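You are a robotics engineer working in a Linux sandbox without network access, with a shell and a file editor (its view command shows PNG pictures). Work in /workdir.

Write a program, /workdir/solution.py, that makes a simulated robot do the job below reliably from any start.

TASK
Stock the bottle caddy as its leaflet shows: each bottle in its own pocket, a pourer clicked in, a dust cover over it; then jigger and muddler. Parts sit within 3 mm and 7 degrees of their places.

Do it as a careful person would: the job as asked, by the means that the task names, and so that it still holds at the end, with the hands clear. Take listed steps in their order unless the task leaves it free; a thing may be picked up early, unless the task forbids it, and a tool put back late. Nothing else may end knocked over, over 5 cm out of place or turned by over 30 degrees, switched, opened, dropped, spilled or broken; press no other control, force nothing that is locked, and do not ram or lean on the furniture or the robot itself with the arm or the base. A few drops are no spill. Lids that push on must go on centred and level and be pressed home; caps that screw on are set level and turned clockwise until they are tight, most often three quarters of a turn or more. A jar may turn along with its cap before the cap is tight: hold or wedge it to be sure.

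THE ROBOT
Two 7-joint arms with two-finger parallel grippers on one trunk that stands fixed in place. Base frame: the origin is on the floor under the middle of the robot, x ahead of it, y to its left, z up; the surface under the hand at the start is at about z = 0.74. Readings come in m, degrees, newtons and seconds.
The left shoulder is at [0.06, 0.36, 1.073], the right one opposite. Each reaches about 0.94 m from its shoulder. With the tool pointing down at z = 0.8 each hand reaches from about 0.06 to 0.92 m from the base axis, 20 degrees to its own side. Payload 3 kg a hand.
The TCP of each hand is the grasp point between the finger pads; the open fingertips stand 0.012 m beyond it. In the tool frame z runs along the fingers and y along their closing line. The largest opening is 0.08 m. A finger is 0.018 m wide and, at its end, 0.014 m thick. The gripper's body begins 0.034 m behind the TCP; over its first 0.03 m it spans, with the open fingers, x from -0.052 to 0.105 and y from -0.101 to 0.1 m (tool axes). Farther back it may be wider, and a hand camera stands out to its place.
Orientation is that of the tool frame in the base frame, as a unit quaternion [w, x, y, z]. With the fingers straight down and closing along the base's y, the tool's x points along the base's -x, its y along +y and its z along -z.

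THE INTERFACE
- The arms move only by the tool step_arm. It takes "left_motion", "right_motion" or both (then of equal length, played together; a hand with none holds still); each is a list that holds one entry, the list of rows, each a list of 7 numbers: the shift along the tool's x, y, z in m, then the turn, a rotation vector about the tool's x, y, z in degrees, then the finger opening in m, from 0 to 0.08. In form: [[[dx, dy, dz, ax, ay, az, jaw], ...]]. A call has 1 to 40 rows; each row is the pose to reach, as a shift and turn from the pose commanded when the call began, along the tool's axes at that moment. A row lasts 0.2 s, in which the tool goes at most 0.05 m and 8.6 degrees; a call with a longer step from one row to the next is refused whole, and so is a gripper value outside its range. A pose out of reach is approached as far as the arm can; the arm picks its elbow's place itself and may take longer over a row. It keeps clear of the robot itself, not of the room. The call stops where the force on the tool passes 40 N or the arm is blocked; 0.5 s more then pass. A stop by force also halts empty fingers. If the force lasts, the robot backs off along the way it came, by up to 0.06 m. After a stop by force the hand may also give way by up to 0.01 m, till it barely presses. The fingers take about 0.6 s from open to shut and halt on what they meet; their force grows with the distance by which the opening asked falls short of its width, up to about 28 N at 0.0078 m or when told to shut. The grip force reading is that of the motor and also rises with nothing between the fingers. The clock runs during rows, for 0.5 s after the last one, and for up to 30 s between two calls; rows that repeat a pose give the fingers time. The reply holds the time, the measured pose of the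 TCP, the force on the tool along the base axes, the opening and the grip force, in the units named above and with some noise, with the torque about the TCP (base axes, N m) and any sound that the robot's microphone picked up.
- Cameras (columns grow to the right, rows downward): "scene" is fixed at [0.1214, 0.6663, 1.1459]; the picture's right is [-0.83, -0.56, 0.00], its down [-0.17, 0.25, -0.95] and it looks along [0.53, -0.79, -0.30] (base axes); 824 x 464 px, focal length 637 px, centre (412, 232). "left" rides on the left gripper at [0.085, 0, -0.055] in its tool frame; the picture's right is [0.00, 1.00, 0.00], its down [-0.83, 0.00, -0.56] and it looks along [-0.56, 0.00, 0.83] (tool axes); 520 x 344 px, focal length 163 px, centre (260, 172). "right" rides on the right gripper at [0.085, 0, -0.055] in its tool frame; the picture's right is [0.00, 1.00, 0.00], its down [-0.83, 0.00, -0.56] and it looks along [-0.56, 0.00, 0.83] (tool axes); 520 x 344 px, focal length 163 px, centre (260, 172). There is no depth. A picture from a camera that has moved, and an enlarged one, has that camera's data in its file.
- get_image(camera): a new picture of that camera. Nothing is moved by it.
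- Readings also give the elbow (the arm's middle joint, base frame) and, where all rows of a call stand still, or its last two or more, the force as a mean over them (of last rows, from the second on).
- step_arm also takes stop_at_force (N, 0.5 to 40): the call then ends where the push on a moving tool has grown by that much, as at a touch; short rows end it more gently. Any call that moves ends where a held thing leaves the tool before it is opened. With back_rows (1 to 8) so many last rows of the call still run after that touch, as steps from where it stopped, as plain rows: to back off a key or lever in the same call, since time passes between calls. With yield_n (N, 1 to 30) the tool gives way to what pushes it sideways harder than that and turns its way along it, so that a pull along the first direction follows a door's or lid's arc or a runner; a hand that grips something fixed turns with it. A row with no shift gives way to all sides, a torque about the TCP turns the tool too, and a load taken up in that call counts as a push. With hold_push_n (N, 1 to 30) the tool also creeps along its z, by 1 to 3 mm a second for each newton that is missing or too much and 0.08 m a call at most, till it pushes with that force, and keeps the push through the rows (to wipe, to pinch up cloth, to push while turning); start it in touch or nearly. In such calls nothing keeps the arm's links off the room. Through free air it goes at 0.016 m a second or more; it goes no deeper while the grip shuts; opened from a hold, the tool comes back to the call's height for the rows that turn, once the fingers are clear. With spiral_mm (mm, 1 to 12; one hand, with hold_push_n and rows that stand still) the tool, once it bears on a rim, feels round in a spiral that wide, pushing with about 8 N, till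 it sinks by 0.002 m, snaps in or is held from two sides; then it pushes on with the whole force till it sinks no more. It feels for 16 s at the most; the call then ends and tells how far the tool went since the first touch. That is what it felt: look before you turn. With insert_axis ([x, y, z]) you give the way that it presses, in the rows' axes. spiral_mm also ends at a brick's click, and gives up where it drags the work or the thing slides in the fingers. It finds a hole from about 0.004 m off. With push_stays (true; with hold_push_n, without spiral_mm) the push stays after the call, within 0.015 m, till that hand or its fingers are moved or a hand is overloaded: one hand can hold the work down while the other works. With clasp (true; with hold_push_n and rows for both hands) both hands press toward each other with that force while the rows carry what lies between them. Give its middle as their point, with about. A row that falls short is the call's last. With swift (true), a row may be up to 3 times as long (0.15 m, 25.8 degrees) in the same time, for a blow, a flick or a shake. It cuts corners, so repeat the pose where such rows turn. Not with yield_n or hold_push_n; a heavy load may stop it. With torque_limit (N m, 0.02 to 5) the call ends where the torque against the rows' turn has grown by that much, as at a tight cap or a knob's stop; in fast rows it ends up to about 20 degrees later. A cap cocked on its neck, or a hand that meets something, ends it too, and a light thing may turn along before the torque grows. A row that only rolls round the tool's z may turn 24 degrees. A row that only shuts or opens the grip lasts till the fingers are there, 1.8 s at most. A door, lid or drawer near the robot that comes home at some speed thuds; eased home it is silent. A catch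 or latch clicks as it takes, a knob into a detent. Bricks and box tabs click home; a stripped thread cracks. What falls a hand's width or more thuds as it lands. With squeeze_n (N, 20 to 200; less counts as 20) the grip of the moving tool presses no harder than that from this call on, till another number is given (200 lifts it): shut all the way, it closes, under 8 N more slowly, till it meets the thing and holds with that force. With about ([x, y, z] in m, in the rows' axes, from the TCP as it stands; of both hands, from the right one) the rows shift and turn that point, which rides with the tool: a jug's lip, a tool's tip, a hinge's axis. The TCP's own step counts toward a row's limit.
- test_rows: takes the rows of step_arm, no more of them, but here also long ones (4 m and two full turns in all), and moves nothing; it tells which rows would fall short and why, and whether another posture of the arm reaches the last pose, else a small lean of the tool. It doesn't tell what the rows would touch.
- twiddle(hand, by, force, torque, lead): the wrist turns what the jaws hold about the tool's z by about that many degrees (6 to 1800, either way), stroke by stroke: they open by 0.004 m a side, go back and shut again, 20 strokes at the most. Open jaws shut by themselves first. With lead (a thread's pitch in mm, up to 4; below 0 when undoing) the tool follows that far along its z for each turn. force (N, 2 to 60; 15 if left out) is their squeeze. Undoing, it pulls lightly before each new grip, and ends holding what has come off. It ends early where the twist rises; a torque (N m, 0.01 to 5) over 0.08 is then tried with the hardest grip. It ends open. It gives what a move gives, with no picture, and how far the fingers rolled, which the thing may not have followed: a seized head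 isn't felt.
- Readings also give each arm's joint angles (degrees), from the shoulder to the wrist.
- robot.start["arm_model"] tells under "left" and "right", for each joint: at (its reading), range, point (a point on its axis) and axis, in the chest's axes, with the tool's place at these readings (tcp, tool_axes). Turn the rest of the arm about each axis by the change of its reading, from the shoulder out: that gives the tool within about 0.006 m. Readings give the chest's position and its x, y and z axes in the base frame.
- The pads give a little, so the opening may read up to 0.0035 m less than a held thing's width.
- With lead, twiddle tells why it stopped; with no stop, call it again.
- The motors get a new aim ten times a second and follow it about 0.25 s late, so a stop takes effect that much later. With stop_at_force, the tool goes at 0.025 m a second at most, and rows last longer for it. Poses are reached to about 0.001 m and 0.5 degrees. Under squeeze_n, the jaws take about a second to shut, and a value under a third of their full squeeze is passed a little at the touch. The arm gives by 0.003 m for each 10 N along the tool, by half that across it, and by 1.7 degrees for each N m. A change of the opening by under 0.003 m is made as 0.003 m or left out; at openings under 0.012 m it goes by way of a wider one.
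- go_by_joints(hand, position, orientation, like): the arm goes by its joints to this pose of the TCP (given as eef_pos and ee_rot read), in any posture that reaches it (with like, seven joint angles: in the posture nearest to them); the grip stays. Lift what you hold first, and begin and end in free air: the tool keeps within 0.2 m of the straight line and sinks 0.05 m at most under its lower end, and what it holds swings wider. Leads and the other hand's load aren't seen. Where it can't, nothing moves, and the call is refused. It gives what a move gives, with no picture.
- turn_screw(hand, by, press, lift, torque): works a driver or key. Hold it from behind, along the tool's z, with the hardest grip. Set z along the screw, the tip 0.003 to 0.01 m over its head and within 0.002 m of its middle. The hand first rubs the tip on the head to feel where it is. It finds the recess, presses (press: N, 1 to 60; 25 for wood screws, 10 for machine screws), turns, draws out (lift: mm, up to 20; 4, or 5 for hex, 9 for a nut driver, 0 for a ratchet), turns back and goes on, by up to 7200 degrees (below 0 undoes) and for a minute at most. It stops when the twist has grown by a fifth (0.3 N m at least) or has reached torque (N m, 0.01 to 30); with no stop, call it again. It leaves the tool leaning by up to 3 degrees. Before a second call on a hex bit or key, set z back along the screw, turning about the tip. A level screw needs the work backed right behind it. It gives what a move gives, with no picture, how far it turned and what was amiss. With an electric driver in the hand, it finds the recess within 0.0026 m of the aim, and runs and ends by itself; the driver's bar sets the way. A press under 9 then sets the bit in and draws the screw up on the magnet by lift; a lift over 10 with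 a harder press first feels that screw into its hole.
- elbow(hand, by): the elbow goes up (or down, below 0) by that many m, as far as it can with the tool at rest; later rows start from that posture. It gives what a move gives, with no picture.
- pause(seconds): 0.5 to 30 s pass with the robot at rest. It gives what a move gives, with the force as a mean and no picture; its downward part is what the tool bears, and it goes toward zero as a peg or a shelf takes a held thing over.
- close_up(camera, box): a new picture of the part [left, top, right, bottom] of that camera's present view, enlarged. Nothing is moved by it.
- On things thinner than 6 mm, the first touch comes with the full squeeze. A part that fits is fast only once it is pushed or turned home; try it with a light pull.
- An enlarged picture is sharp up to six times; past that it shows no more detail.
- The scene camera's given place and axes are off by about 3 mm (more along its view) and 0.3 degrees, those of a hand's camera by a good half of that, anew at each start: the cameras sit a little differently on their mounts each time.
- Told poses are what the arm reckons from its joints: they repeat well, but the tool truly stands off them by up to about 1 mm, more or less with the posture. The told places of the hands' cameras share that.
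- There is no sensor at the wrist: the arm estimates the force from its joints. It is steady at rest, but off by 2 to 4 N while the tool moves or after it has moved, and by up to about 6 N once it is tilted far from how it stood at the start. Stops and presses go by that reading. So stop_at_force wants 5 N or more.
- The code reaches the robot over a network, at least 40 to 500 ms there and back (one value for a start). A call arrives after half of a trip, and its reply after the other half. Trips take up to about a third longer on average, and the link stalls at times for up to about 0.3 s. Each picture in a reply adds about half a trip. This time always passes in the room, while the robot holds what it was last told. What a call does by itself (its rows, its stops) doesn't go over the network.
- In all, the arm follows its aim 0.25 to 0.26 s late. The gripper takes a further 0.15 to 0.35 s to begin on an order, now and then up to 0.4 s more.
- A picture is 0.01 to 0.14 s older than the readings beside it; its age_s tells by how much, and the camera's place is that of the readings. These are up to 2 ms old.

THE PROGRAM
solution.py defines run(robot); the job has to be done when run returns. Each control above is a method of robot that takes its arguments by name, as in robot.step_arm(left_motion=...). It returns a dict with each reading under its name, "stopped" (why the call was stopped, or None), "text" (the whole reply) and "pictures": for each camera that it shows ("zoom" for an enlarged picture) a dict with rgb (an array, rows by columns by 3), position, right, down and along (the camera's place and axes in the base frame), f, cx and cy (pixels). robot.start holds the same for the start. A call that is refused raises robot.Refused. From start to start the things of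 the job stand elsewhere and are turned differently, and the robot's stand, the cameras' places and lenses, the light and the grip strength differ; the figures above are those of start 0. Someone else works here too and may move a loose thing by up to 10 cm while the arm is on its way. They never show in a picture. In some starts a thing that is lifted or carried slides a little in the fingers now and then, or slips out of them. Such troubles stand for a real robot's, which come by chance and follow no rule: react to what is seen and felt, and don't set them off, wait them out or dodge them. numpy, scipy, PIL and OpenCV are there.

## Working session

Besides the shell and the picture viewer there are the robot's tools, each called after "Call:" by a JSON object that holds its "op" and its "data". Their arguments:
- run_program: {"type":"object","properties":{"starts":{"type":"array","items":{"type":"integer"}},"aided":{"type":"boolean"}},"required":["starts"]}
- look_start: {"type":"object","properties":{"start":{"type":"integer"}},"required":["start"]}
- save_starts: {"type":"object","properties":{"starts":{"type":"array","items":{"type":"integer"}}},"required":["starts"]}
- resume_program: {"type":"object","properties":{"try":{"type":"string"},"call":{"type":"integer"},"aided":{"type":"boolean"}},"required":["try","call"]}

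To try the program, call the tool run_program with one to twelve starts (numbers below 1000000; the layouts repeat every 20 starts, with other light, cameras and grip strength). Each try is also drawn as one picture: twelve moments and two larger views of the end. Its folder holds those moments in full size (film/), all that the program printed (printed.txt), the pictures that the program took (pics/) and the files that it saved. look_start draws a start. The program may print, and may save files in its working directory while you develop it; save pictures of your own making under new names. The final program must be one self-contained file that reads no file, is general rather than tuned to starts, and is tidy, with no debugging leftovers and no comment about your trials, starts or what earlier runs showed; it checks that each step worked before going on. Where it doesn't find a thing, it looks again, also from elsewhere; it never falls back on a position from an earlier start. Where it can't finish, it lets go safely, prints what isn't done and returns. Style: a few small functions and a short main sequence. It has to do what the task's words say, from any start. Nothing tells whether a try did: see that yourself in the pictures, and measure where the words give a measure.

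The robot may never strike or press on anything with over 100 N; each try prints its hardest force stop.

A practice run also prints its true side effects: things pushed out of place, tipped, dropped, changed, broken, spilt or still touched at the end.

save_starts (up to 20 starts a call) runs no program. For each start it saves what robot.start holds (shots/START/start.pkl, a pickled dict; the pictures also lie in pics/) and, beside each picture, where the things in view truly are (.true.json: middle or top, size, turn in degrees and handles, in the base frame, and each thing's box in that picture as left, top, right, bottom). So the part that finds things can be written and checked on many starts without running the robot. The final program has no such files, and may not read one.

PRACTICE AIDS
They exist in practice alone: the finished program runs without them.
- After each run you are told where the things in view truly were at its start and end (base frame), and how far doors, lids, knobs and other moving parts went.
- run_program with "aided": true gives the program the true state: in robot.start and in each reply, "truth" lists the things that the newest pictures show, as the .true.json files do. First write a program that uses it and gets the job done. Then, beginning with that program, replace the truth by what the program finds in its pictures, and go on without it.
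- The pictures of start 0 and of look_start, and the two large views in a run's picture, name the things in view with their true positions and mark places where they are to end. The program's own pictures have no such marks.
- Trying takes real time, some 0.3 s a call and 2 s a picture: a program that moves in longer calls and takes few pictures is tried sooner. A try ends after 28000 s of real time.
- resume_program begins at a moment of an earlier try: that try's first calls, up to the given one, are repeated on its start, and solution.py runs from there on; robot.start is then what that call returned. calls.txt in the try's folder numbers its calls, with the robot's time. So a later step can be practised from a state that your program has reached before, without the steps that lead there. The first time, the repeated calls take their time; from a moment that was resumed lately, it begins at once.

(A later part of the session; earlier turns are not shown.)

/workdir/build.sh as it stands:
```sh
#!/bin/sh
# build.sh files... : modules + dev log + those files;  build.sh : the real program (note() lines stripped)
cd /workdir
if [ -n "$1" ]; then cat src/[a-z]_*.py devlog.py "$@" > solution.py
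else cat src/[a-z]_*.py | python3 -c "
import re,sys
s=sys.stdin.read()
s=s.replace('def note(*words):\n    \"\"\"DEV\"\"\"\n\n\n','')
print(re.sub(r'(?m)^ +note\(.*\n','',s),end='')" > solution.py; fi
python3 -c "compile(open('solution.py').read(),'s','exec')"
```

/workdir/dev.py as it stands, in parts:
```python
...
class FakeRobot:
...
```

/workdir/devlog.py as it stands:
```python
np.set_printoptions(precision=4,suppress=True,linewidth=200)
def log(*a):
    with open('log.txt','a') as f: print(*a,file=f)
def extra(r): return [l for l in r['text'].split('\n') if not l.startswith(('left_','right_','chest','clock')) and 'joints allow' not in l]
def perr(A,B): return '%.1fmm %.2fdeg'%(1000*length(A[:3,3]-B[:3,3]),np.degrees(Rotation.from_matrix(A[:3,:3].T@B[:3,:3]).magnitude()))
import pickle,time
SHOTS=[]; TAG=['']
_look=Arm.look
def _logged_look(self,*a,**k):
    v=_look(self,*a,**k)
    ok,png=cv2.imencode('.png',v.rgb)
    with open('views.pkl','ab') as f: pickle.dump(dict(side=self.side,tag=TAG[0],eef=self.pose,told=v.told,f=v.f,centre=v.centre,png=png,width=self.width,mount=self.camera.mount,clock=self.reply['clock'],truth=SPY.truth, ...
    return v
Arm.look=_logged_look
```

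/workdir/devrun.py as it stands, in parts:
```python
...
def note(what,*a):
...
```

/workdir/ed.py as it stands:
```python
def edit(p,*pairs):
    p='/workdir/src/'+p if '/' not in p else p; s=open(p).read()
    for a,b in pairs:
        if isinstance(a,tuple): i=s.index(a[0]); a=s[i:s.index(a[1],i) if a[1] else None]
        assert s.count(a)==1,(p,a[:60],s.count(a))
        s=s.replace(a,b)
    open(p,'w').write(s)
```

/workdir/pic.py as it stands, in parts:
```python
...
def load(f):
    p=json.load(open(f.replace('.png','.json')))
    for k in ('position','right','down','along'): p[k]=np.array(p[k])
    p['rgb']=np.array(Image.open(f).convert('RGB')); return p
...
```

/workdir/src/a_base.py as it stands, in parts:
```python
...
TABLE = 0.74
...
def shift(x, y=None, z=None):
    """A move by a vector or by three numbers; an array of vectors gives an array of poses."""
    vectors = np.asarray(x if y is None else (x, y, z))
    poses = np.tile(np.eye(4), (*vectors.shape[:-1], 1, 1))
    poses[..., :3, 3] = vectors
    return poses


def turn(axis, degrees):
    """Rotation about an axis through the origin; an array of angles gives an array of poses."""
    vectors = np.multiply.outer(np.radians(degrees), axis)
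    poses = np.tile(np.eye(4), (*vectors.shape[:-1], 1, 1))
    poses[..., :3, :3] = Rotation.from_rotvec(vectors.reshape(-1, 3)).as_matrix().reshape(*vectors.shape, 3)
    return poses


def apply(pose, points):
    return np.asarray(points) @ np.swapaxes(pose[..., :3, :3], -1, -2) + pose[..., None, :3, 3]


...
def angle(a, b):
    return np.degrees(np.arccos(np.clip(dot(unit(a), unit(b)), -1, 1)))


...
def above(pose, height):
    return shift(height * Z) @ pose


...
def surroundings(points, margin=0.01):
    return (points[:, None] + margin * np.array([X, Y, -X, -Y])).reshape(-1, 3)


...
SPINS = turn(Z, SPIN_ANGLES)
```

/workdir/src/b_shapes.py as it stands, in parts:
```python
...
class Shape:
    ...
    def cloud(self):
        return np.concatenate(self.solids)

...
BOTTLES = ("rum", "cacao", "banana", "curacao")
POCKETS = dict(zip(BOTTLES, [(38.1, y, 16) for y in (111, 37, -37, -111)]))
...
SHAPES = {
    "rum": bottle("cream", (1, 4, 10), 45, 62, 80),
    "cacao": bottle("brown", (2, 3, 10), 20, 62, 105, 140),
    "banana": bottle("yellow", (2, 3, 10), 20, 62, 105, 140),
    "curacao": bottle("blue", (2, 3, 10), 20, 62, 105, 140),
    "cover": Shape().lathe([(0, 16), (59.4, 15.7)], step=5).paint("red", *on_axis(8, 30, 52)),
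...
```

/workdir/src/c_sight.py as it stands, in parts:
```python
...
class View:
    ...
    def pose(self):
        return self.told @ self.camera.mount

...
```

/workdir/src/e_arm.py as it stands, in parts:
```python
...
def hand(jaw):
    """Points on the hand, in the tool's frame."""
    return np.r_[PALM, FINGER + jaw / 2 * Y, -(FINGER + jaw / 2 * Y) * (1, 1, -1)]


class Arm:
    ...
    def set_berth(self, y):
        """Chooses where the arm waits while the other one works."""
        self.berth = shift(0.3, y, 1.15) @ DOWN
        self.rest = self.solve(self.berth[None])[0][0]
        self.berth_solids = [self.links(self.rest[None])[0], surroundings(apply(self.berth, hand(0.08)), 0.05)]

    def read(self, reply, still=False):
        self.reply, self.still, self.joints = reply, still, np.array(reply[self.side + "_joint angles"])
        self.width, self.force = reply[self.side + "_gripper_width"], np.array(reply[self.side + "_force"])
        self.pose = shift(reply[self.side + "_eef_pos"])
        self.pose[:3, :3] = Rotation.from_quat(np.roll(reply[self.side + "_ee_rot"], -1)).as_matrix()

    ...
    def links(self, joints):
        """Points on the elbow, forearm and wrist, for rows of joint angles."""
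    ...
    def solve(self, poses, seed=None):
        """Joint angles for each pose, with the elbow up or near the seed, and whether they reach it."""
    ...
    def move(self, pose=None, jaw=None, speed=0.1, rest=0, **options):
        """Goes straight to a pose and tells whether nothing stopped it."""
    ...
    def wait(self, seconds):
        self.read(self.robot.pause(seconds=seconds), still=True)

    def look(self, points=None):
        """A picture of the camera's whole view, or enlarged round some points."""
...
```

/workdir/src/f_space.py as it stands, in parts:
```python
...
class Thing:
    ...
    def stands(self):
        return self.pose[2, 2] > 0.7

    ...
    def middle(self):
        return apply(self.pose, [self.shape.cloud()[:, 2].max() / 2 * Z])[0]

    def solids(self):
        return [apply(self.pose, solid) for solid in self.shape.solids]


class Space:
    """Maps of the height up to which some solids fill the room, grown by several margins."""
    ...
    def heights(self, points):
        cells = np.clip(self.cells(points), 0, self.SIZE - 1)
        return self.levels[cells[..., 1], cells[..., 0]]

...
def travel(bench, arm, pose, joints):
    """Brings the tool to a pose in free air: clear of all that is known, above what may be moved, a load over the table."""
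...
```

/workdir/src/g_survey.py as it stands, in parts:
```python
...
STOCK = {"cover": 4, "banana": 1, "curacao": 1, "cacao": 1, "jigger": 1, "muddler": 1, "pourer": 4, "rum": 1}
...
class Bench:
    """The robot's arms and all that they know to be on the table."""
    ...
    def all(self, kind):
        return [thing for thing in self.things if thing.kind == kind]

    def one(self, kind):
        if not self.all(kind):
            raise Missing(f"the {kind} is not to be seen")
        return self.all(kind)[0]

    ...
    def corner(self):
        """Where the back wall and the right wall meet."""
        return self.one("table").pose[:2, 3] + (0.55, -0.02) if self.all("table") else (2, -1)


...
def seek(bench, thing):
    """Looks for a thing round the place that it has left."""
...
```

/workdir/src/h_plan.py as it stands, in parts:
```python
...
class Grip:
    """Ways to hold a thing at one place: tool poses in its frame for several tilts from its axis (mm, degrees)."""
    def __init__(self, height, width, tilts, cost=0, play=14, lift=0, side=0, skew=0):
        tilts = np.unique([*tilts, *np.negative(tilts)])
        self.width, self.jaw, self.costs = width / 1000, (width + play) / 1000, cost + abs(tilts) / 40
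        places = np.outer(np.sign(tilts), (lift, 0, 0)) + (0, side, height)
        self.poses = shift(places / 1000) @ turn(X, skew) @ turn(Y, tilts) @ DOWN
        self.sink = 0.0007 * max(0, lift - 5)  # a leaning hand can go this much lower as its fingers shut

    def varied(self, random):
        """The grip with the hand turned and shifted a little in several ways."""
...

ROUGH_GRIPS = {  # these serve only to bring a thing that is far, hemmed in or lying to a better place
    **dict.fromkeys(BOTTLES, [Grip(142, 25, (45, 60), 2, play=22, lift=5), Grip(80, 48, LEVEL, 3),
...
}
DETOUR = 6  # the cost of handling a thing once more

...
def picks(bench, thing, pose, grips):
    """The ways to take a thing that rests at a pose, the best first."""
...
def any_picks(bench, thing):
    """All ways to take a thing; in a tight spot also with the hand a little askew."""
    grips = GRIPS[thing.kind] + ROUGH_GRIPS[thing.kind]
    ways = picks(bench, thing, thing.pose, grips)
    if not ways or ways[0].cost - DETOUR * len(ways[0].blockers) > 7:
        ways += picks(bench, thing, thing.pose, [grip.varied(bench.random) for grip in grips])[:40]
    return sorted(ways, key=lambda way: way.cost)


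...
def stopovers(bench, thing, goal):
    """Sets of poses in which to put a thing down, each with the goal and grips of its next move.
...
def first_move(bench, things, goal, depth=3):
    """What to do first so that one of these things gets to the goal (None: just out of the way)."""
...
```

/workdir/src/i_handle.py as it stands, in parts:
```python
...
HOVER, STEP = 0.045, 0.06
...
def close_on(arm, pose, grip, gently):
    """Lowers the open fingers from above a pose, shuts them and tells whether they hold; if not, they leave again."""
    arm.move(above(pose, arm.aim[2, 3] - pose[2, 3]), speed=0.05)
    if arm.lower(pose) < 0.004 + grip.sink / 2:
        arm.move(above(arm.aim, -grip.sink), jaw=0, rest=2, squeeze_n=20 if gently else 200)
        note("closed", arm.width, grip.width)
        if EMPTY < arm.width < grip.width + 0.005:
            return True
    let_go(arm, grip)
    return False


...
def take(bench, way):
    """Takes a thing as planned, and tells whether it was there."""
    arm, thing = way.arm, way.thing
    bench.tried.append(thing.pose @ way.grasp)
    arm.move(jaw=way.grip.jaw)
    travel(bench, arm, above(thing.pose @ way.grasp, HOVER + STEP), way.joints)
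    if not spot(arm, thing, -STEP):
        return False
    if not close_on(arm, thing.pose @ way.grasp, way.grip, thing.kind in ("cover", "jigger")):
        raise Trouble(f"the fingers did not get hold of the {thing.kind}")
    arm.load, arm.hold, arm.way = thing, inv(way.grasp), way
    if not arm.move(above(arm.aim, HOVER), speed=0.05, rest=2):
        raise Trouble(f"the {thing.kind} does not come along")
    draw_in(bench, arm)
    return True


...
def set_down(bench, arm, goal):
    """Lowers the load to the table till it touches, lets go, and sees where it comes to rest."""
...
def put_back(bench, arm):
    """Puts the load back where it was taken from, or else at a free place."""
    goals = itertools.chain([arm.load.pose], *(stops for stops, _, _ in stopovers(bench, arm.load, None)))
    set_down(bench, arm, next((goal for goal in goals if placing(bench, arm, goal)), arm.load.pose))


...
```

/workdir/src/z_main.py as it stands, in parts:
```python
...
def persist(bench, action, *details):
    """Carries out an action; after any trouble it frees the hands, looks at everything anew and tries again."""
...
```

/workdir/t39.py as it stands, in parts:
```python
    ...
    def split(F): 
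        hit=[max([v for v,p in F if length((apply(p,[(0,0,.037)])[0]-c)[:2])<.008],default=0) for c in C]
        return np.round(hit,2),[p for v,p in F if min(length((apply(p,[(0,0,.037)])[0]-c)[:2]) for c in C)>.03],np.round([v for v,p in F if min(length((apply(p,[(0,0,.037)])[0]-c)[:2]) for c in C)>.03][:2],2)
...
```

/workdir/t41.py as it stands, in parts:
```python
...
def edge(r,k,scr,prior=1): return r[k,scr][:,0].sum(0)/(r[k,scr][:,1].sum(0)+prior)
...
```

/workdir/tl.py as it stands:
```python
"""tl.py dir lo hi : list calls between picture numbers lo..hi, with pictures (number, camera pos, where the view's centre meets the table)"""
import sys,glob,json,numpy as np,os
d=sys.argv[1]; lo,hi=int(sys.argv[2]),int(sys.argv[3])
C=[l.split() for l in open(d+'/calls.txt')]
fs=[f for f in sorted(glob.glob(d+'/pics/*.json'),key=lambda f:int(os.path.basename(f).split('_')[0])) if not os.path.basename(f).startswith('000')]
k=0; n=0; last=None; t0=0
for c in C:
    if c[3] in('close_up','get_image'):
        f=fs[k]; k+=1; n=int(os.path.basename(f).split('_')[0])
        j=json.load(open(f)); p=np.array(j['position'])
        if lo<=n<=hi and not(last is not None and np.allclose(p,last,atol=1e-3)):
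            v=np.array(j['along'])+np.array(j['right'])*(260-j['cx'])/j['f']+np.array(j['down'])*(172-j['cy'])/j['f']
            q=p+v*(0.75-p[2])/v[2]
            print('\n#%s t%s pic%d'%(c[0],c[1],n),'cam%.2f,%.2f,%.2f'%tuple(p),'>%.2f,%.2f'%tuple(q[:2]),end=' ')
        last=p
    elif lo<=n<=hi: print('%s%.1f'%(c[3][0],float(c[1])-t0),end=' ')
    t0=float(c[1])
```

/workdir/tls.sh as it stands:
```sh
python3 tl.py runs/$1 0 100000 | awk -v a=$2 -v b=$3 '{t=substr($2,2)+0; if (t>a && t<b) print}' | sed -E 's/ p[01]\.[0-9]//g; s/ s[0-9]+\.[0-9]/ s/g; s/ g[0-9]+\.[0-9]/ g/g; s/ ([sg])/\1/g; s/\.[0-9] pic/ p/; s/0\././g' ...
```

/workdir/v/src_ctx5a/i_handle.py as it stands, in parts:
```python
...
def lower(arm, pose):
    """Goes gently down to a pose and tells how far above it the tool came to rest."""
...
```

View /workdir/v/a.png

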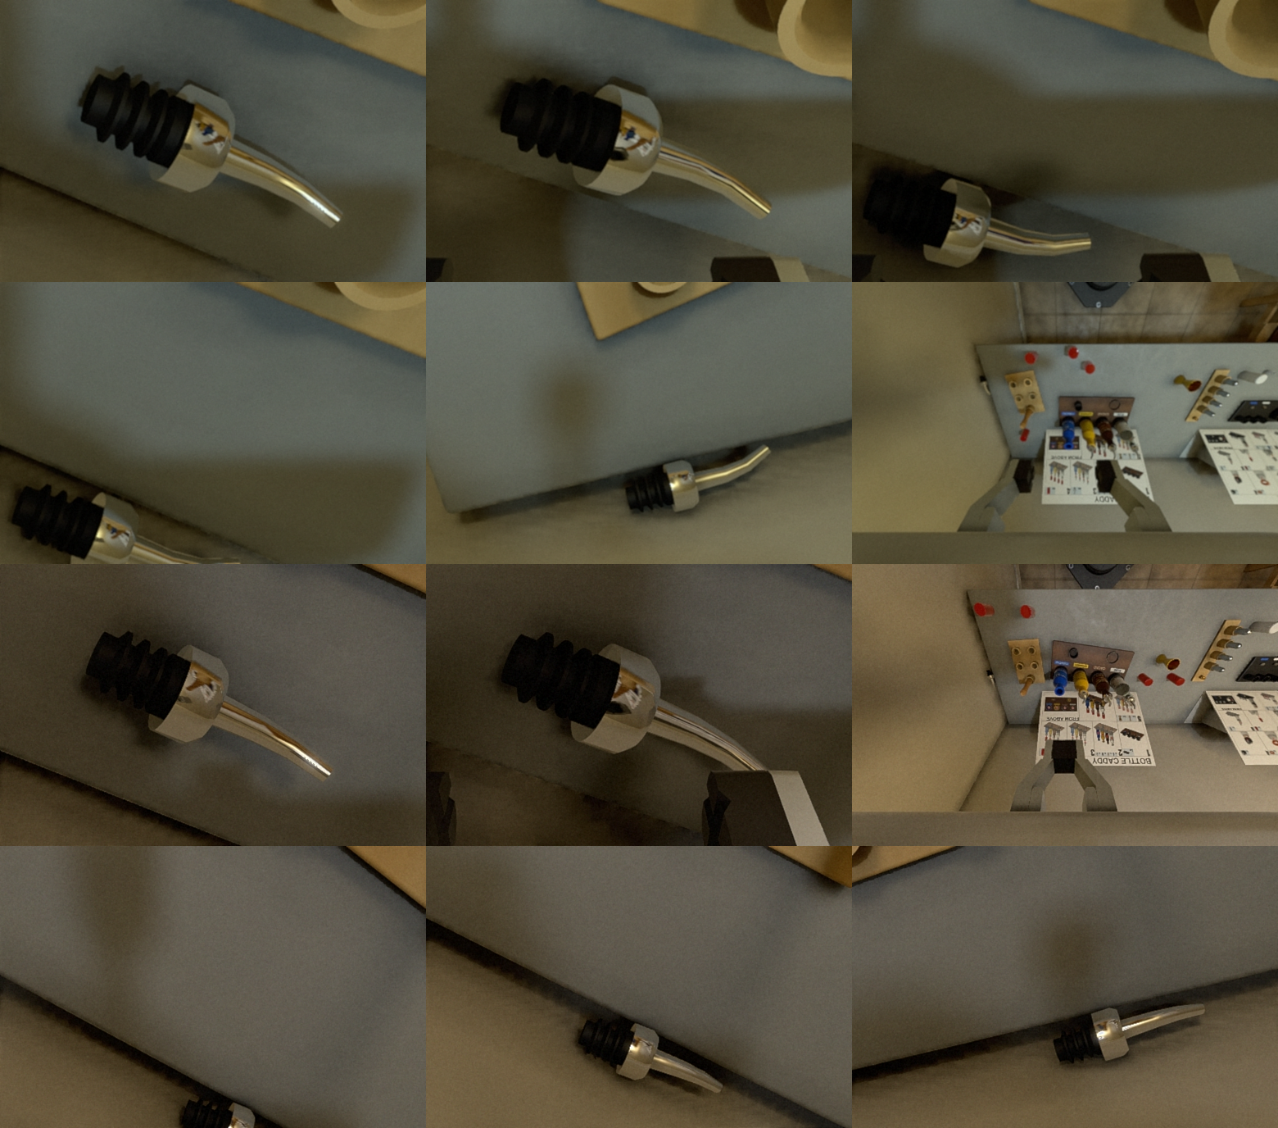

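```bash
cd /workdir && cat > t80.py <<'E'
import glob,re,collections,os
tot=collections.Counter(); sl=collections.Counter()
for d in sorted(glob.glob('runs/0[2-4]*')):
    n=int(d[5:8])
    if n not in (28,29,30,32,33,34,36,40,41,42,43,44) or not os.path.exists(d+'/log.txt') or not os.path.exists(d+'/calls.txt'): continue
    C={int(l.split()[0]):l.split() for l in open(d+'/calls.txt')}
    plan=None; closed=None; k=0
    for l in open(d+'/log.txt'):
        w=l.split()
        if l[0]=='#': plan=w; closed=None
        elif w and w[0]=='closed' and plan and closed is None: closed=w[1]; key=(plan[3][:3],plan[-2].rstrip('+')); tot[key]+=1; k+=1
        elif 'left the tool' in l and plan:
            c=int(w[1]); p=int(plan[0][1:]); ups=[i for i in range(p,c) if C[i][3]=='close_up']; t0=float(C[ups[1]+3][1])
            sl[key]+=1; print(d[5:],'k',k,*key,plan[2][:5],closed,'dt%.0f'%(float(C[c][1])-t0),''.join(C[i][3][0] for i in range(ups[1]+4,c+1)),l.split('tool')[1][:60].strip())
print({k:(sl[k],v) for k,v in tot.items() if k[0] in('pou','mud','cov','jig')})
E
python3 t80.py; grep -h "^trouble" runs/04[0-4]*/log.txt runs/03[46]*/log.txt | cut -d' ' -f3- | cut -c1-120 | sort | uniq -c | sort -rn | head -14
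```

```text
028_start171 k 8 pou w25 STOCK 23.9/25 dt5 ss ; the commanded pose is now the measured one heard: thud
028_start171 k 8 pou w25 STOCK 23.9/25 dt5 ss ; the commanded pose is now the measured one')
028_start171 k 9 pou w25 STOCK 23.9/25 dt2 s ; the commanded pose is now the measured one
028_start171 k 12 pou w25 STOCK 23.9/25 dt6 ss ; the commanded pose is now the measured one heard: thud
028_start171 k 12 pou w25 STOCK 23.9/25 dt6 ss ; the commanded pose is now the measured one')
028_start171 k 15 pou w19 SHIFT 23.4/19 dt2 s ; the commanded pose is now the measured one
028_start171 k 20 cov w32 STOCK 32.0/32 dt5 ss ; the commanded pose is now the measured one heard: thud, th
028_start171 k 20 cov w32 STOCK 32.0/32 dt5 ss ; the commanded pose is now the measured one')
028_start172 k 15 cov w32 STOCK 31.6/32 dt2 s ; the commanded pose is now the measured one
029_start181 k 11 pou w25 STOCK 23.8/25 dt54 sssssggspccssssspccssssspcpsgg ; the commanded pose is now the measured one heard: thud
029_start181 k 11 pou w25 STOCK 23.8/25 dt54 sssssggspccssssspccssssspcpsgg ; the commanded pose is now the measured one')
030_start200 k 16 mud w18 SHIFT 18.1/18 dt9 sssss ; the commanded pose is now the measured one
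030_start200 k 16 mud w18 SHIFT 18.1/18 dt9 sssss ; the commanded pose is now the measured one')
030_start202 k 17 mud w22 STOCK 21.4/22 dt7 ssss ; the commanded pose is now the measured one
034_start171 k 8 pou w25 STOCK 23.9/25 dt11 sssss ; the commanded pose is now the measured one heard: thud
034_start171 k 8 pou w25 STOCK 23.9/25 dt11 sssss ; the commanded pose is now the measured one')
034_start171 k 14 pou w25 STOCK 23.9/25 dt7 ssss ; the commanded pose is now the measured one
034_start222 k 12 pou w25 SHIFT 23.4/25 dt12 sssss ; the commanded pose is now the measured one heard: thud
034_start222 k 12 pou w25 SHIFT 23.4/25 dt12 sssss ; the commanded pose is now the measured one')
034_start222 k 14 pou w25 STOCK 23.7/25 dt9 ssss ; the commanded pose is now the measured one
034_start234 k 9 pou w25 STOCK 23.7/25 dt12 sssss ; the commanded pose is now the measured one heard: thud
034_start234 k 9 pou w25 STOCK 23.7/25 dt12 sssss ; the commanded pose is now the measured one')
034_start239 k 6 pou w25 STOCK 24.0/25 dt10 sssss ; the commanded pose is now the measured one heard: thud
034_start239 k 6 pou w25 STOCK 24.0/25 dt10 sssss ; the commanded pose is now the measured one')
036_start263 k 13 cov w32 STOCK 31.9/32 dt10 sssss ; the commanded pose is now the measured one
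036_start263 k 13 cov w32 STOCK 31.9/32 dt10 sssss ; the commanded pose is now the measured one')
040_start294 k 11 pou w39 SHIFT 36.8/39 dt20 ssssssggg ; the commanded pose is now the measured one heard: thud
040_start294 k 11 pou w39 SHIFT 36.8/39 dt20 ssssssggg ; the commanded pose is now the measured one')
040_start294 k 13 pou w25 STOCK 24.0/25 dt10 sssss ; the commanded pose is now the measured one heard: thud
040_start294 k 13 pou w25 STOCK 24.0/25 dt10 sssss ; the commanded pose is now the measured one')
040_start295 k 11 pou w9 SHIFT 7.3/9 dt24 sssssggs ; the commanded pose is now the measured one')
040_start295 k 20 mud w22 STOCK 21.4/22 dt10 sssss ; the commanded pose is now the measured one heard: thud
040_start295 k 20 mud w22 STOCK 21.4/22 dt10 sssss ; the commanded pose is now the measured one')
041_start300 k 9 pou w39 SHIFT 36.3/39 dt15 ssssssg ; the commanded pose is now the measured one heard: thud
041_start300 k 9 pou w39 SHIFT 36.3/39 dt15 ssssssg ; the commanded pose is now the measured one')
041_start307 k 8 pou w39 SHIFT 36.2/39 dt8 ssss ; the commanded pose is now the measured one
041_start307 k 9 pou w39 SHIFT 36.5/39 dt18 sssssggs ; the commanded pose is now the measured one')
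041_start307 k 10 pou w25 STOCK 24.0/25 dt8 ssss ; the commanded pose is now the measured one
041_start307 k 21 jig w42 STOCK 38.6/42 dt8 ssss ; the commanded pose is now the measured one
041_start307 k 25 mud w22 STOCK 21.3/22 dt9 sssss ; the commanded pose is now the measured one heard: thud
041_start307 k 25 mud w22 STOCK 21.3/22 dt9 sssss ; the commanded pose is now the measured one')
042_start310 k 9 pou w9 SHIFT 7.4/9 dt18 ssssssggg ; the commanded pose is now the measured one heard: thud
042_start310 k 9 pou w9 SHIFT 7.4/9 dt18 ssssssggg ; the commanded pose is now the measured one')
043_start314 k 13 pou w25 STOCK 23.9/25 dt10 sssss ; the commanded pose is now the measured one heard: thud
043_start314 k 13 pou w25 STOCK 23.9/25 dt10 sssss ; the commanded pose is now the measured one')
043_start320 k 17 jig w42 STOCK 38.5/42 dt11 ssssss ; the commanded pose is now the measured one heard: thud
043_start320 k 17 jig w42 STOCK 38.5/42 dt11 ssssss ; the commanded pose is now the measured one')
044_start321 k 7 mud w22 SHIFT 21.3/22 dt10 sssss ; the commanded pose is now the measured one heard: thud
044_start321 k 7 mud w22 SHIFT 21.3/22 dt10 sssss ; the commanded pose is now the measured one')
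{('pou', 'w25'): (22, 269), ('mud', 'w22'): (7, 73), ('pou', 'w30'): (0, 5), ('cov', 'w32'): (5, 239), ('pou', 'w39'): (6, 80), ('pou', 'w29'): (0, 31), ('jig', 'w42'): (3, 59), ('pou', 'w9'): (3, 6), ('pou', 'w19'): (1, 19), ('mud', 'w18'): (2, 5), ('jig', 'w24'): (0, 2), ('pou', 'w32'): (0, 2)}
     12 Trouble('no way to put down the cover')
     12 Lost('the fingers did not get hold of the pourer')
     11 Lost('no way to take the muddler')
      7 Trouble('the right arm has met something')
      6 Missing('no pourer is to be seen')
      4 Trouble('the right arm was stopped on its way: stopped in row 2 (right hand): the arm was blocked (forearm on something 
      4 Lost('the pourer did not come along')
      3 Trouble('the right arm was stopped on its way: stopped (right hand): the held thing left the tool; the commanded pose is
      3 Trouble('the pourer does not click in')
      3 Lost('the pourer is gone')
      2 Trouble('the right arm was stopped on its way: stopped in row 3 (right hand): the arm was blocked (forearm on something 
      2 Trouble('the right arm was stopped on its way: stopped (right hand): the arm was blocked; the commanded pose is now the 
      2 Trouble('the left arm was stopped on its way: stopped in row 12 (left hand): the held thing left the tool; the commanded
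      1 Trouble('the right arm was stopped on its way: stopped in row 9 (right hand): the held thing left the tool; the commande
```

```bash
cd /workdir && cp -r src v/src_ctx13b && cat > /tmp/e3.py <<'E'
from ed import edit
edit('h_plan.py',('''  # a leaning hand can go this much lower as its fingers shut
''','''  # a leaning hand can go this much lower as its fingers shut
        self.dive = 0  # how far the hand feels its way on from these poses
'''),('''DETOUR = 6 ''','''DETOUR = 6 '''),('''ROUGH_GRIPS = {''','''def lengthwise():
    """The grip from cork to collar on a pourer that has rolled against a wall. The hand only just fits into that corner."""
    grip = Grip(0, 36, (90,), 8, play=12)
    grip.dive = 0.015
    grip.poses = turn(Z, [11, -11]) @ shift(0.016, 0, 0.018) @ turn(Y, 7) @ turn(X, [90, -90]) @ grip.poses[1] @ shift(-grip.dive * Z)
    return grip


ROUGH_GRIPS = {'''),
('''    ways = picks(bench, thing, thing.pose, grips)
''','''    cornered = thing.kind == "pourer" and abs(thing.middle()[:2] - bench.corner).min() < 0.025
    ways = picks(bench, thing, thing.pose, grips + [lengthwise()] * int(cornered))
'''))
edit('i_handle.py',('''    if arm.lower(pose) < 0.004 + grip.sink / 2:
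''','''    if all(arm.lower(pose @ shift(depth * Z)) < 0.004 + grip.sink / 2 for depth in np.unique([0, grip.dive])):
'''),('''thing, inv(way.grasp), way
''','''thing, inv(way.grasp @ shift(way.grip.dive * Z)), way
'''),('''    """Puts the load back where it was taken from, or else at a free place."""
    goals = itertools.chain([arm.load.pose], *(stops for stops, _, _ in stopovers(bench, arm.load, None)))
''','''    """Puts the load back where it stood, or else at a free place: a lying thing might roll off near an edge."""
    goals = itertools.chain([arm.load.pose] * int(arm.load.stands()), *(stops for stops, _, _ in stopovers(bench, arm.load, None)))
'''))
E
PYTHONPATH=. python3 /tmp/e3.py; cat > t81.py <<'E'
import sys; sys.argv=sys.argv[:1]
exec(open('t54.py').read())
for L in (3,5,1,8,0,14):
    b=Bench(FakeRobot(L)); b.things=[Thing(k,P) for k,P in pickle.load(open(f'v/things{L}.pkl','rb')) if k not in BOTTLES+('pourer',)]
    b.things+=[Thing('rum',b.one('caddy').pose@shift(np.divide(p,1000)),stocked=True) for p in POCKETS.values()]
    b.arms[0].set_berth(max(b.corner[1]+.17,-.5)); f=b.one('table').pose[0,3]; print(L,'front %.2f wall %.3f block %.2f %.3f'%(f,b.corner[1],b.one('block').pose[0,3],b.one('block').pose[1,3]-b.corner[1]))
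    for dx in (.05,.13,.21,.29,.37,.45):
        for yaw in (0,180):
            p=Thing('pourer',shift(f+dx,b.corner[1]+.0125,TABLE+.01)@turn(Z,yaw)@shift(-.037,0,0)@turn(Y,90)); b.things.append(p)
            W=picks(b,p,p.pose,[lengthwise()]); print(' ',[('%.0f'%w.cost,round(angle((p.pose@w.grasp)[:3,2],-Z)),*[x.kind[:3] for x in w.blockers]) for w in W],end='')
            b.things.pop()
        print(' |',end='')
    print()
for w in W:
    H=apply(p.pose@w.grasp@shift(w.grip.dive*Z),hand(w.grip.jaw)); print((H[:,1].min()-b.corner[1])*1000,(H[:,2].min()-TABLE)*1000)
E
python3 t81.py | tr -d "'"
```

```text
3 front 0.40 wall -0.550 block 0.57 0.160
  [(12, 56)]  [(12, 56)] |  []  [] |  []  [(27, 56, cov, mud)] |  [(28, 56, cov, mud)]  [(29, 56, cov, mud)] |  [(27, 56, cov, mud)]  [(18, 35, cov)] |  [(13, 35)]  [] |
5 front 0.30 wall -0.549 block 0.52 0.173
  []  [(30, 56, cov, cov)] |  [(30, 56, cov, cov)]  [(31, 56, cov, cov)] |  []  [] |  [(22, 35, cov)]  [(20, 56, mud)] |  [(20, 56, mud)]  [] |  []  [] |
1 front 0.55 wall -0.599 block 0.79 0.162
  [(11, 35), (12, 56)]  [(12, 56)] |  [(12, 56), (13, 35)]  [(14, 35)] |  []  [] |  []  [] |  []  [] |  []  [] |
8 front 0.55 wall -0.599 block 0.76 0.192
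  [(17, 35, cov), (20, 56, cov)]  [(20, 56, cov)] |  [(20, 56, cov), (22, 35, cov)]  [(19, 35, cov), (20, 56, cov)] |  [(20, 56, cov)]  [(13, 35), (20, 56, mud)] |  [(13, 35), (21, 56, mud)]  [] |  []  [] |  []  [] |
0 front 0.35 wall -0.601 block 0.54 0.188
  []  [(11, 56)] |  [(12, 56), (13, 35)]  [(18, 56, mud)] |  [(11, 56)]  [(29, 56, cov, mud)] |  [(14, 35), (29, 56, cov, mud)]  [(29, 56, cov, mud)] |  [(27, 56, cov, mud)]  [(14, 35)] |  [(20, 35, mud)]  [] |
14 front 0.25 wall -0.699 block 0.54 0.143
  []  [(12, 56)] |  [(12, 56)]  [(12, 56)] |  [(12, 56), (13, 35)]  [] |  []  [] |  []  [(19, 35, mud)] |  [(20, 35, mud)]  [] |
```

```bash
cd /workdir && cat > t82.py <<'E'
import sys; sys.argv=sys.argv[:1]
exec(open('t54.py').read())
g=lengthwise()
for L,dxs in ((3,(.13,.21)),(5,(.05,.21,.37)),(1,(.21,.29)),(14,(.29,)),(0,(.05,))):
    b=Bench(FakeRobot(L)); b.things=[Thing(k,P) for k,P in pickle.load(open(f'v/things{L}.pkl','rb')) if k not in STOCK]
    b.things+=[Thing('rum',b.one('caddy').pose@shift(np.divide(p,1000)),stocked=True) for p in POCKETS.values()]
    b.arms[0].set_berth(max(b.corner[1]+.17,-.5)); f=b.one('table').pose[0,3]; a=b.arms[0]
    for dx in dxs:
        for yaw in (0,180):
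            P=shift(f+dx,b.corner[1]+.0125,TABLE+.01)@turn(Z,yaw)@shift(-.037,0,0)@turn(Y,90)
            T=(P@SPINS[:,None]@g.poses).reshape(-1,4,4); T=T[(abs(angle(T[:,:3,2],-Z)-56)<2)&(T[:,1,2]<0)]
            q,ok=a.solve(T); q2,ok2=a.solve(above(T,.15),q); out=[]
            for t in b.things:
                s=Space(t.solids()); 
                for nm,pts in (('hand',apply(T[0],hand(g.jaw))),('low',a.links(q)[0]),('high',a.links(q2)[0])):
                    m=s.heights(pts)[:,0]>pts[:,2]
                    if m.any(): out.append((t.kind,nm,int(m.sum()),(apply(inv(T[0]),pts[m]).mean(0)*1000).round().tolist()))
            print(L,dx,yaw,len(T),q[0].round().tolist(),ok,ok2,out)
E
python3 t82.py | tr -d "'" | sed 's/\.0//g'
```

```text
3 0.13 0 1 [2, 31, -6, 135, -91, 51, -13] [ True] [ True] [(block, hand, 7, [-51, -9, -55])]
3 0.13 180 1 [6, 37, -8, 121, -67, 57, -31] [ True] [ True] [(block, hand, 5, [-52, -5, -56])]
3 0.21 0 1 [5, 38, -9, 121, -84, 50, -22] [ True] [ True] [(block, hand, 7, [-52, 2, -62])]
3 0.21 180 1 [7, 46, -10, 106, -60, 59, -40] [ True] [ True] []
5 05 0 1 [-4, 20, -3, 162, -106, 56, 7] [ True] [False] []
5 05 180 1 [-0, 24, -4, 151, -82, 55, -11] [ True] [ True] []
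5 0.21 0 1 [1, 29, -6, 138, -93, 52, -10] [ True] [ True] [(block, hand, 1, [-52, 0, -72])]
5 0.21 180 1 [5, 35, -8, 125, -69, 57, -29] [ True] [ True] [(rum, low, 4, [-46, 4, -280])]
5 0.37 0 1 [7, 43, -11, 110, -77, 50, -29] [ True] [ True] []
5 0.37 180 1 [8, 53, -11, 92, -55, 62, -47] [ True] [ True] [(leaflet, low, 26, [-33, -26, -235])]
1 0.21 0 1 [4, 55, -14, 89, -68, 48, -43] [ True] [ True] [(block, hand, 9, [-52, -3, -58])]
1 0.21 180 1 [3, 70, -12, 60, -49, 68, -61] [ True] [ True] [(block, hand, 8, [-52, -2, -63])]
1 0.29 0 1 [3, 69, -14, 63, -57, 53, -57] [ True] [ True] [(block, hand, 5, [-52, 3, -61])]
1 0.29 180 1 [-3, 89, -24, 34, -29, 94, -84] [False] [False] [(table, low, 4, [44, 83, 27])]
14 0.29 0 1 [-17, 35, -6, 127, -107, 45, -16] [ True] [ True] [(block, hand, 13, [-50, 6, -55])]
14 0.29 180 1 [-10, 41, -10, 115, -79, 50, -36] [ True] [ True] [(block, hand, 11, [-50, 5, -53])]
0 05 0 1 [-12, 23, -3, 153, -111, 54, 1] [ True] [False] []
0 05 180 1 [-6, 27, -5, 142, -85, 54, -18] [ True] [ True] []
```

```bash
cd /workdir && cat > probe8.py <<'E'
# dev probe: lays a pourer into the wall groove, then recovers it
def _run(robot):
    b=Bench(robot); persist(b,list_steps); g=lengthwise(); a=b.arms[0]; f=b.one('table').pose[0,3]
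    rng=np.random.default_rng(int(b.one('caddy').pose[0,3]*1e5)); want=56 if rng.random()<.75 else 35
    W=sorted([w for p in b.all('pourer') for w in picks(b,p,p.pose,[g]) if w.arm is a and not w.blockers and angle((p.pose@w.grasp)[:3,2],-Z)<30],key=lambda w:w.cost)
    G=[]
    for dx in np.arange(.06,.42,.04):
        for yaw in (0,180):
            P=shift(f+dx,b.corner[1]+.0135,TABLE+.012)@turn(Z,yaw)@shift(-.037,0,0)@turn(Y,90)
            G+=[w._replace(goal=P,cost=abs(dx-.22)+abs(angle((P@w.grasp)[:3,2],-Z)-want)/100) for w in picks(b,W[0].thing,P,[g]) if not w.blockers and w.arm is a]
    G.sort(key=lambda w:w.cost)
    put,way=next((x,w) for x in G for w in W if w.thing is W[0].thing and w.grasp[2,1]*x.grasp[2,1]>0)
    note('plan',way._replace(goal=put.goal),False)
    if not take(b,way): log('moved away'); return
    p=way.thing; a.look(surroundings(apply(a.pose@a.hold,p.shape.cloud())))
    T=put.goal@put.grasp; travel(b,a,above(T,HOVER),put.joints); a.lower(T); a.lower(T@shift(g.dive*Z)); log('  laid tilt %.0f'%angle(T[:3,2],-Z),a.force.round(0))
    a.move(a.pose,jaw=g.jaw,rest=2); a.load=None; a.move(T); a.move(above(T,HOVER+STEP)); a.wait(3)
    p.pose,p.shape=shift(.01,.03,0)@put.goal,SHAPES['pourer']; seek(b,p)
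    for k in range(4):
        p=min(b.all('pourer'),key=lambda t:t.middle()[1]); log('  wall gap %.1f z %.1f'%(1000*(p.middle()[1]-b.corner[1]),1000*(p.middle()[2]-TABLE)))
        try:
            way=first_move(b,[p],None); note('plan',way,False)
            if not take(b,way): seek(b,way.thing); continue
            if way.thing is p: way.arm.look(surroundings(apply(way.arm.pose@way.arm.hold,p.shape.cloud())))
            set_down(b,way.arm,way.goal)
            if way.thing is p: log('DONE'); break
        except Trouble as t:
            note('trouble',t)
            if 'hold' not in str(t): break
E
./build.sh devrun.py probe8.py
```

```text
(no output)
```

Call:
{"op": "run_program", "data": {"starts": [340,345,354,347,352,357], "aided": true}}

```text
start 340: the program ran to its end; ended at 218 s after 136 calls; force stops 0; side effects: none; picture: runs/048_start340/film.png
truly, at the start (base frame, m): bottle caddy middle [0.592, -0.16, 0.765], turned -90.0 degrees; white rum bottle middle [0.752, 0.222, 0.82], turned 124.0 degrees; dust cover middle [0.462, -0.141, 0.77], turned -13.0 degrees; cacao liqueur bottle middle [0.663, 0.102, 0.82], turned -60.0 degrees; dust cover middle [0.481, -0.298, 0.77], turned -10.0 degrees; banana liqueur bottle middle [0.547, 0.073, 0.82], turned 111.0 degrees; dust cover middle [0.676, -0.506, 0.77], turned -34.0 degrees; blue curacao bottle middle [0.401, -0.04, 0.82], turned 56.0 degrees; dust cover middle [0.406, -0.189, 0.77], turned 71.0 degrees; brass jigger middle [0.432, 0.121, 0.777], turned -76.0 degrees; beech muddler middle [0.599, -0.403, 0.817], turned -82.0 degrees; pourer middle [0.421, -0.529, 0.752], turned 146.0 degrees; pourer middle [0.379, -0.371, 0.752], turned -21.0 degrees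; pourer middle [0.387, -0.298, 0.752], turned 168.0 degrees; pourer middle [0.599, -0.521, 0.752], turned -171.0 degrees; pourer drying block middle [0.54, -0.411, 0.76], turned -82.0 degrees
truly, at the end (base frame, m): bottle caddy middle [0.592, -0.16, 0.765], turned -90.0 degrees; white rum bottle middle [0.752, 0.222, 0.82], turned 124.0 degrees; dust cover middle [0.462, -0.141, 0.77], turned -13.0 degrees; cacao liqueur bottle middle [0.663, 0.102, 0.82], turned -60.0 degrees; dust cover middle [0.481, -0.298, 0.77], turned -10.0 degrees; banana liqueur bottle middle [0.547, 0.073, 0.82], turned 111.0 degrees; dust cover middle [0.676, -0.506, 0.77], turned -34.0 degrees; blue curacao bottle middle [0.401, -0.04, 0.82], turned 56.0 degrees; dust cover middle [0.406, -0.189, 0.77], turned 71.0 degrees; brass jigger middle [0.432, 0.121, 0.777], turned -76.0 degrees; beech muddler middle [0.599, -0.402, 0.817], turned -82.0 degrees; pourer middle [0.421, -0.529, 0.752], turned 146.0 degrees; pourer middle [0.379, -0.371, 0.752], turned -21.0 degrees; pourer middle [0.387, -0.298, 0.752], turned 168.0 degrees; pourer middle [0.577, -0.587, 0.75], turned 95.0 degrees; pourer drying block middle [0.54, -0.41, 0.76], turned -82.0 degrees

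start 345: the program ran to its end; ended at 122 s after 95 calls; force stops 0; side effects: none; picture: runs/048_start345/film.png
truly, at the start (base frame, m): bottle caddy middle [0.533, -0.132, 0.765], turned -98.0 degrees; white rum bottle middle [0.393, 0.228, 0.82], turned 32.0 degrees; dust cover middle [0.392, -0.179, 0.77], turned 119.0 degrees; cacao liqueur bottle middle [0.396, 0.125, 0.82], turned 49.0 degrees; dust cover middle [0.358, -0.344, 0.77], turned -142.0 degrees; banana liqueur bottle middle [0.655, 0.212, 0.82], turned 125.0 degrees; dust cover middle [0.457, -0.474, 0.77], turned -26.0 degrees; blue curacao bottle middle [0.363, 0.024, 0.82], turned 147.0 degrees; dust cover middle [0.353, -0.476, 0.77], turned 104.0 degrees; brass jigger middle [0.508, 0.142, 0.777], turned -59.0 degrees; beech muddler middle [0.583, -0.371, 0.817], turned -86.0 degrees; pourer middle [0.319, -0.211, 0.752], turned -82.0 degrees; pourer middle [0.396, -0.407, 0.753], turned -167.0 degrees; pourer middle [0.637, -0.43, 0.752], turned 110.0 degrees; pourer middle [0.537, -0.479, 0.752], turned 179.0 degrees; pourer drying block middle [0.523, -0.375, 0.76], turned -86.0 degrees
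truly, at the end (base frame, m): bottle caddy middle [0.533, -0.132, 0.765], turned -98.0 degrees; white rum bottle middle [0.393, 0.228, 0.82], turned 32.0 degrees; dust cover middle [0.392, -0.179, 0.77], turned 119.0 degrees; cacao liqueur bottle middle [0.396, 0.125, 0.82], turned 49.0 degrees; dust cover middle [0.358, -0.344, 0.77], turned -142.0 degrees; banana liqueur bottle middle [0.655, 0.212, 0.82], turned 125.0 degrees; dust cover middle [0.457, -0.474, 0.77], turned -26.0 degrees; blue curacao bottle middle [0.363, 0.024, 0.82], turned 147.0 degrees; dust cover middle [0.353, -0.476, 0.77], turned 104.0 degrees; brass jigger middle [0.508, 0.142, 0.777], turned -59.0 degrees; beech muddler middle [0.583, -0.371, 0.817], turned -86.0 degrees; pourer middle [0.319, -0.211, 0.752], turned -82.0 degrees; pourer middle [0.396, -0.407, 0.753], turned -167.0 degrees; pourer middle [0.637, -0.43, 0.752], turned 110.0 degrees; pourer middle [0.537, -0.479, 0.752], turned 179.0 degrees; pourer drying block middle [0.523, -0.375, 0.76], turned -86.0 degrees

start 354: the program ran to its end; ended at 127 s after 90 calls; force stops 0; side effects: none; picture: runs/048_start354/film.png
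truly, at the start (base frame, m): bottle caddy middle [0.492, -0.26, 0.765], turned -90.0 degrees; white rum bottle middle [0.504, 0.056, 0.82], turned -60.0 degrees; dust cover middle [0.325, -0.209, 0.77], turned 120.0 degrees; cacao liqueur bottle middle [0.365, -0.052, 0.82], turned -16.0 degrees; dust cover middle [0.363, -0.144, 0.77], turned -22.0 degrees; banana liqueur bottle middle [0.67, 0.02, 0.82], turned 101.0 degrees; dust cover middle [0.36, -0.366, 0.77], turned -50.0 degrees; blue curacao bottle middle [0.342, 0.096, 0.82], turned -162.0 degrees; dust cover middle [0.37, -0.269, 0.77], turned -95.0 degrees; brass jigger middle [0.45, -0.034, 0.777], turned 146.0 degrees; beech muddler middle [0.597, -0.554, 0.817], turned -88.0 degrees; pourer middle [0.552, -0.449, 0.753], turned -102.0 degrees; pourer middle [0.394, -0.62, 0.752], turned -112.0 degrees; pourer middle [0.657, -0.581, 0.752], turned 124.0 degrees; pourer middle [0.571, -0.645, 0.752], turned 38.0 degrees; cream charger middle [0.48, 0.18, 0.782], turned -90.0 degrees
truly, at the end (base frame, m): bottle caddy middle [0.492, -0.26, 0.765], turned -90.0 degrees; white rum bottle middle [0.504, 0.056, 0.82], turned -60.0 degrees; dust cover middle [0.325, -0.209, 0.77], turned 120.0 degrees; cacao liqueur bottle middle [0.365, -0.052, 0.82], turned -16.0 degrees; dust cover middle [0.363, -0.144, 0.77], turned -22.0 degrees; banana liqueur bottle middle [0.67, 0.02, 0.82], turned 101.0 degrees; dust cover middle [0.36, -0.366, 0.77], turned -50.0 degrees; blue curacao bottle middle [0.342, 0.096, 0.82], turned -162.0 degrees; dust cover middle [0.37, -0.269, 0.77], turned -95.0 degrees; brass jigger middle [0.45, -0.034, 0.777], turned 146.0 degrees; beech muddler middle [0.597, -0.554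, 0.817], turned -88.0 degrees; pourer middle [0.552, -0.449, 0.753], turned -102.0 degrees; pourer middle [0.394, -0.62, 0.752], turned -112.0 degrees; pourer middle [0.657, -0.581, 0.752], turned 124.0 degrees; pourer middle [0.571, -0.645, 0.752], turned 38.0 degrees; pourer drying block middle [0.537, -0.556, 0.76], turned -88.0 degrees

start 347: the program ran to its end; ended at 229 s after 156 calls; force stops 0; side effects: none; picture: runs/048_start347/film.png
truly, at the start (base frame, m): bottle caddy middle [0.745, -0.096, 0.765], turned -87.0 degrees; white rum bottle middle [0.771, 0.13, 0.82], turned 67.0 degrees; dust cover middle [0.622, -0.034, 0.77], turned 75.0 degrees; cacao liqueur bottle middle [0.587, -0.101, 0.82], turned -65.0 degrees; dust cover middle [0.615, -0.468, 0.77], turned -98.0 degrees; banana liqueur bottle middle [0.585, 0.071, 0.82], turned 58.0 degrees; dust cover middle [0.519, -0.345, 0.77], turned 27.0 degrees; blue curacao bottle middle [0.871, 0.237, 0.82], turned -4.0 degrees; dust cover middle [0.513, -0.276, 0.77], turned -33.0 degrees; brass jigger middle [0.602, -0.266, 0.777], turned 142.0 degrees; beech muddler middle [0.759, -0.372, 0.817], turned -88.0 degrees; pourer middle [0.823, -0.485, 0.753], turned -61.0 degrees; pourer middle [0.872, -0.37, 0.752], turned -148.0 degrees; pourer middle [0.529, -0.463, 0.752], turned -71.0 degrees; pourer middle [0.765, -0.479, 0.753], turned 123.0 degrees; pourer drying block middle [0.699, -0.374, 0.76], turned -88.0 degrees
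truly, at the end (base frame, m): bottle caddy middle [0.745, -0.096, 0.765], turned -87.0 degrees; white rum bottle middle [0.771, 0.13, 0.82], turned 67.0 degrees; dust cover middle [0.622, -0.034, 0.77], turned 75.0 degrees; cacao liqueur bottle middle [0.587, -0.101, 0.82], turned -65.0 degrees; dust cover middle [0.615, -0.468, 0.77], turned -98.0 degrees; banana liqueur bottle middle [0.585, 0.071, 0.82], turned 58.0 degrees; dust cover middle [0.519, -0.345, 0.77], turned 27.0 degrees; blue curacao bottle middle [0.871, 0.237, 0.82], turned -4.0 degrees; dust cover middle [0.513, -0.276, 0.77], turned -33.0 degrees; brass jigger middle [0.602, -0.266, 0.777], turned 142.0 degrees; beech muddler middle [0.759, -0.372, 0.817], turned -88.0 degrees; pourer middle [0.845, -0.537, 0.75], turned -84.0 degrees; pourer middle [0.872, -0.37, 0.752], turned -148.0 degrees; pourer middle [0.529, -0.463, 0.752], turned -71.0 degrees; pourer middle [0.765, -0.479, 0.753], turned 123.0 degrees; pourer drying block middle [0.699, -0.374, 0.76], turned -88.0 degrees

start 352: the program ran to its end; ended at 89 s after 80 calls; force stops 0; side effects: none; picture: runs/048_start352/film.png
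truly, at the start (base frame, m): bottle caddy middle [0.599, -0.074, 0.765], turned -91.0 degrees; white rum bottle middle [0.701, 0.237, 0.82], turned 82.0 degrees; dust cover middle [0.439, -0.374, 0.77], turned 72.0 degrees; cacao liqueur bottle middle [0.482, 0.115, 0.82], turned 180.0 degrees; dust cover middle [0.716, -0.146, 0.77], turned 88.0 degrees; banana liqueur bottle middle [0.535, 0.241, 0.82], turned -32.0 degrees; dust cover middle [0.526, -0.462, 0.77], turned -102.0 degrees; blue curacao bottle middle [0.669, 0.149, 0.82], turned -163.0 degrees; dust cover middle [0.461, -0.153, 0.77], turned -133.0 degrees; brass jigger middle [0.456, 0.019, 0.777], turned 63.0 degrees; beech muddler middle [0.688, -0.348, 0.817], turned -86.0 degrees; pourer middle [0.674, -0.469, 0.752], turned -75.0 degrees; pourer middle [0.657, -0.266, 0.75], turned 138.0 degrees; pourer middle [0.592, -0.448, 0.752], turned 92.0 degrees; pourer middle [0.521, -0.31, 0.752], turned 66.0 degrees; cream charger middle [0.63, 0.33, 0.782], turned -90.0 degrees
truly, at the end (base frame, m): bottle caddy middle [0.599, -0.074, 0.765], turned -91.0 degrees; white rum bottle middle [0.701, 0.237, 0.82], turned 82.0 degrees; dust cover middle [0.439, -0.374, 0.77], turned 72.0 degrees; cacao liqueur bottle middle [0.482, 0.115, 0.82], turned 180.0 degrees; dust cover middle [0.716, -0.146, 0.77], turned 88.0 degrees; banana liqueur bottle middle [0.535, 0.241, 0.82], turned -32.0 degrees; dust cover middle [0.526, -0.462, 0.77], turned -102.0 degrees; blue curacao bottle middle [0.669, 0.149, 0.82], turned -163.0 degrees; dust cover middle [0.461, -0.153, 0.77], turned -133.0 degrees; brass jigger middle [0.456, 0.019, 0.777], turned 63.0 degrees; beech muddler middle [0.688, -0.348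, 0.817], turned -86.0 degrees; pourer middle [0.674, -0.469, 0.752], turned -75.0 degrees; pourer middle [0.657, -0.266, 0.75], turned 138.0 degrees; pourer middle [0.592, -0.448, 0.752], turned 92.0 degrees; pourer middle [0.521, -0.31, 0.752], turned 66.0 degrees; cream charger middle [0.51, 0.33, 0.782], turned -90.0 degrees

start 357: the program ran to its end; ended at 118 s after 88 calls; force stops 0; side effects: none; picture: runs/048_start357/film.png
truly, at the start (base frame, m): bottle caddy middle [0.642, -0.11, 0.765], turned -90.0 degrees; white rum bottle middle [0.586, 0.21, 0.82], turned -69.0 degrees; dust cover middle [0.482, -0.128, 0.77], turned -4.0 degrees; cacao liqueur bottle middle [0.49, 0.075, 0.82], turned 27.0 degrees; dust cover middle [0.474, -0.367, 0.77], turned 114.0 degrees; banana liqueur bottle middle [0.698, 0.108, 0.82], turned -152.0 degrees; dust cover middle [0.513, -0.483, 0.77], turned 80.0 degrees; blue curacao bottle middle [0.613, 0.089, 0.82], turned -8.0 degrees; dust cover middle [0.453, -0.481, 0.77], turned 97.0 degrees; brass jigger middle [0.474, -0.23, 0.777], turned 155.0 degrees; beech muddler middle [0.697, -0.36, 0.817], turned -93.0 degrees; pourer middle [0.428, -0.134, 0.752], turned -10.0 degrees; pourer middle [0.622, -0.465, 0.752], turned 44.0 degrees; pourer middle [0.412, -0.262, 0.752], turned -27.0 degrees; pourer middle [0.577, -0.346, 0.762], turned 163.0 degrees; cream charger middle [0.51, 0.33, 0.782], turned -90.0 degrees
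truly, at the end (base frame, m): bottle caddy middle [0.642, -0.11, 0.765], turned -90.0 degrees; white rum bottle middle [0.586, 0.21, 0.82], turned -69.0 degrees; dust cover middle [0.482, -0.128, 0.77], turned -4.0 degrees; cacao liqueur bottle middle [0.49, 0.075, 0.82], turned 27.0 degrees; dust cover middle [0.474, -0.367, 0.77], turned 114.0 degrees; banana liqueur bottle middle [0.698, 0.108, 0.82], turned -152.0 degrees; dust cover middle [0.513, -0.483, 0.77], turned 80.0 degrees; blue curacao bottle middle [0.613, 0.089, 0.82], turned -8.0 degrees; dust cover middle [0.453, -0.481, 0.77], turned 97.0 degrees; brass jigger middle [0.474, -0.23, 0.777], turned 155.0 degrees; beech muddler middle [0.697, -0.36, 0.817], turned -93.0 degrees; pourer middle [0.428, -0.134, 0.752], turned -10.0 degrees; pourer middle [0.622, -0.465, 0.752], turned 44.0 degrees; pourer middle [0.412, -0.262, 0.752], turned -27.0 degrees; pourer middle [0.577, -0.346, 0.762], turned 163.0 degrees; pourer drying block middle [0.637, -0.357, 0.76], turned -93.0 degrees
```

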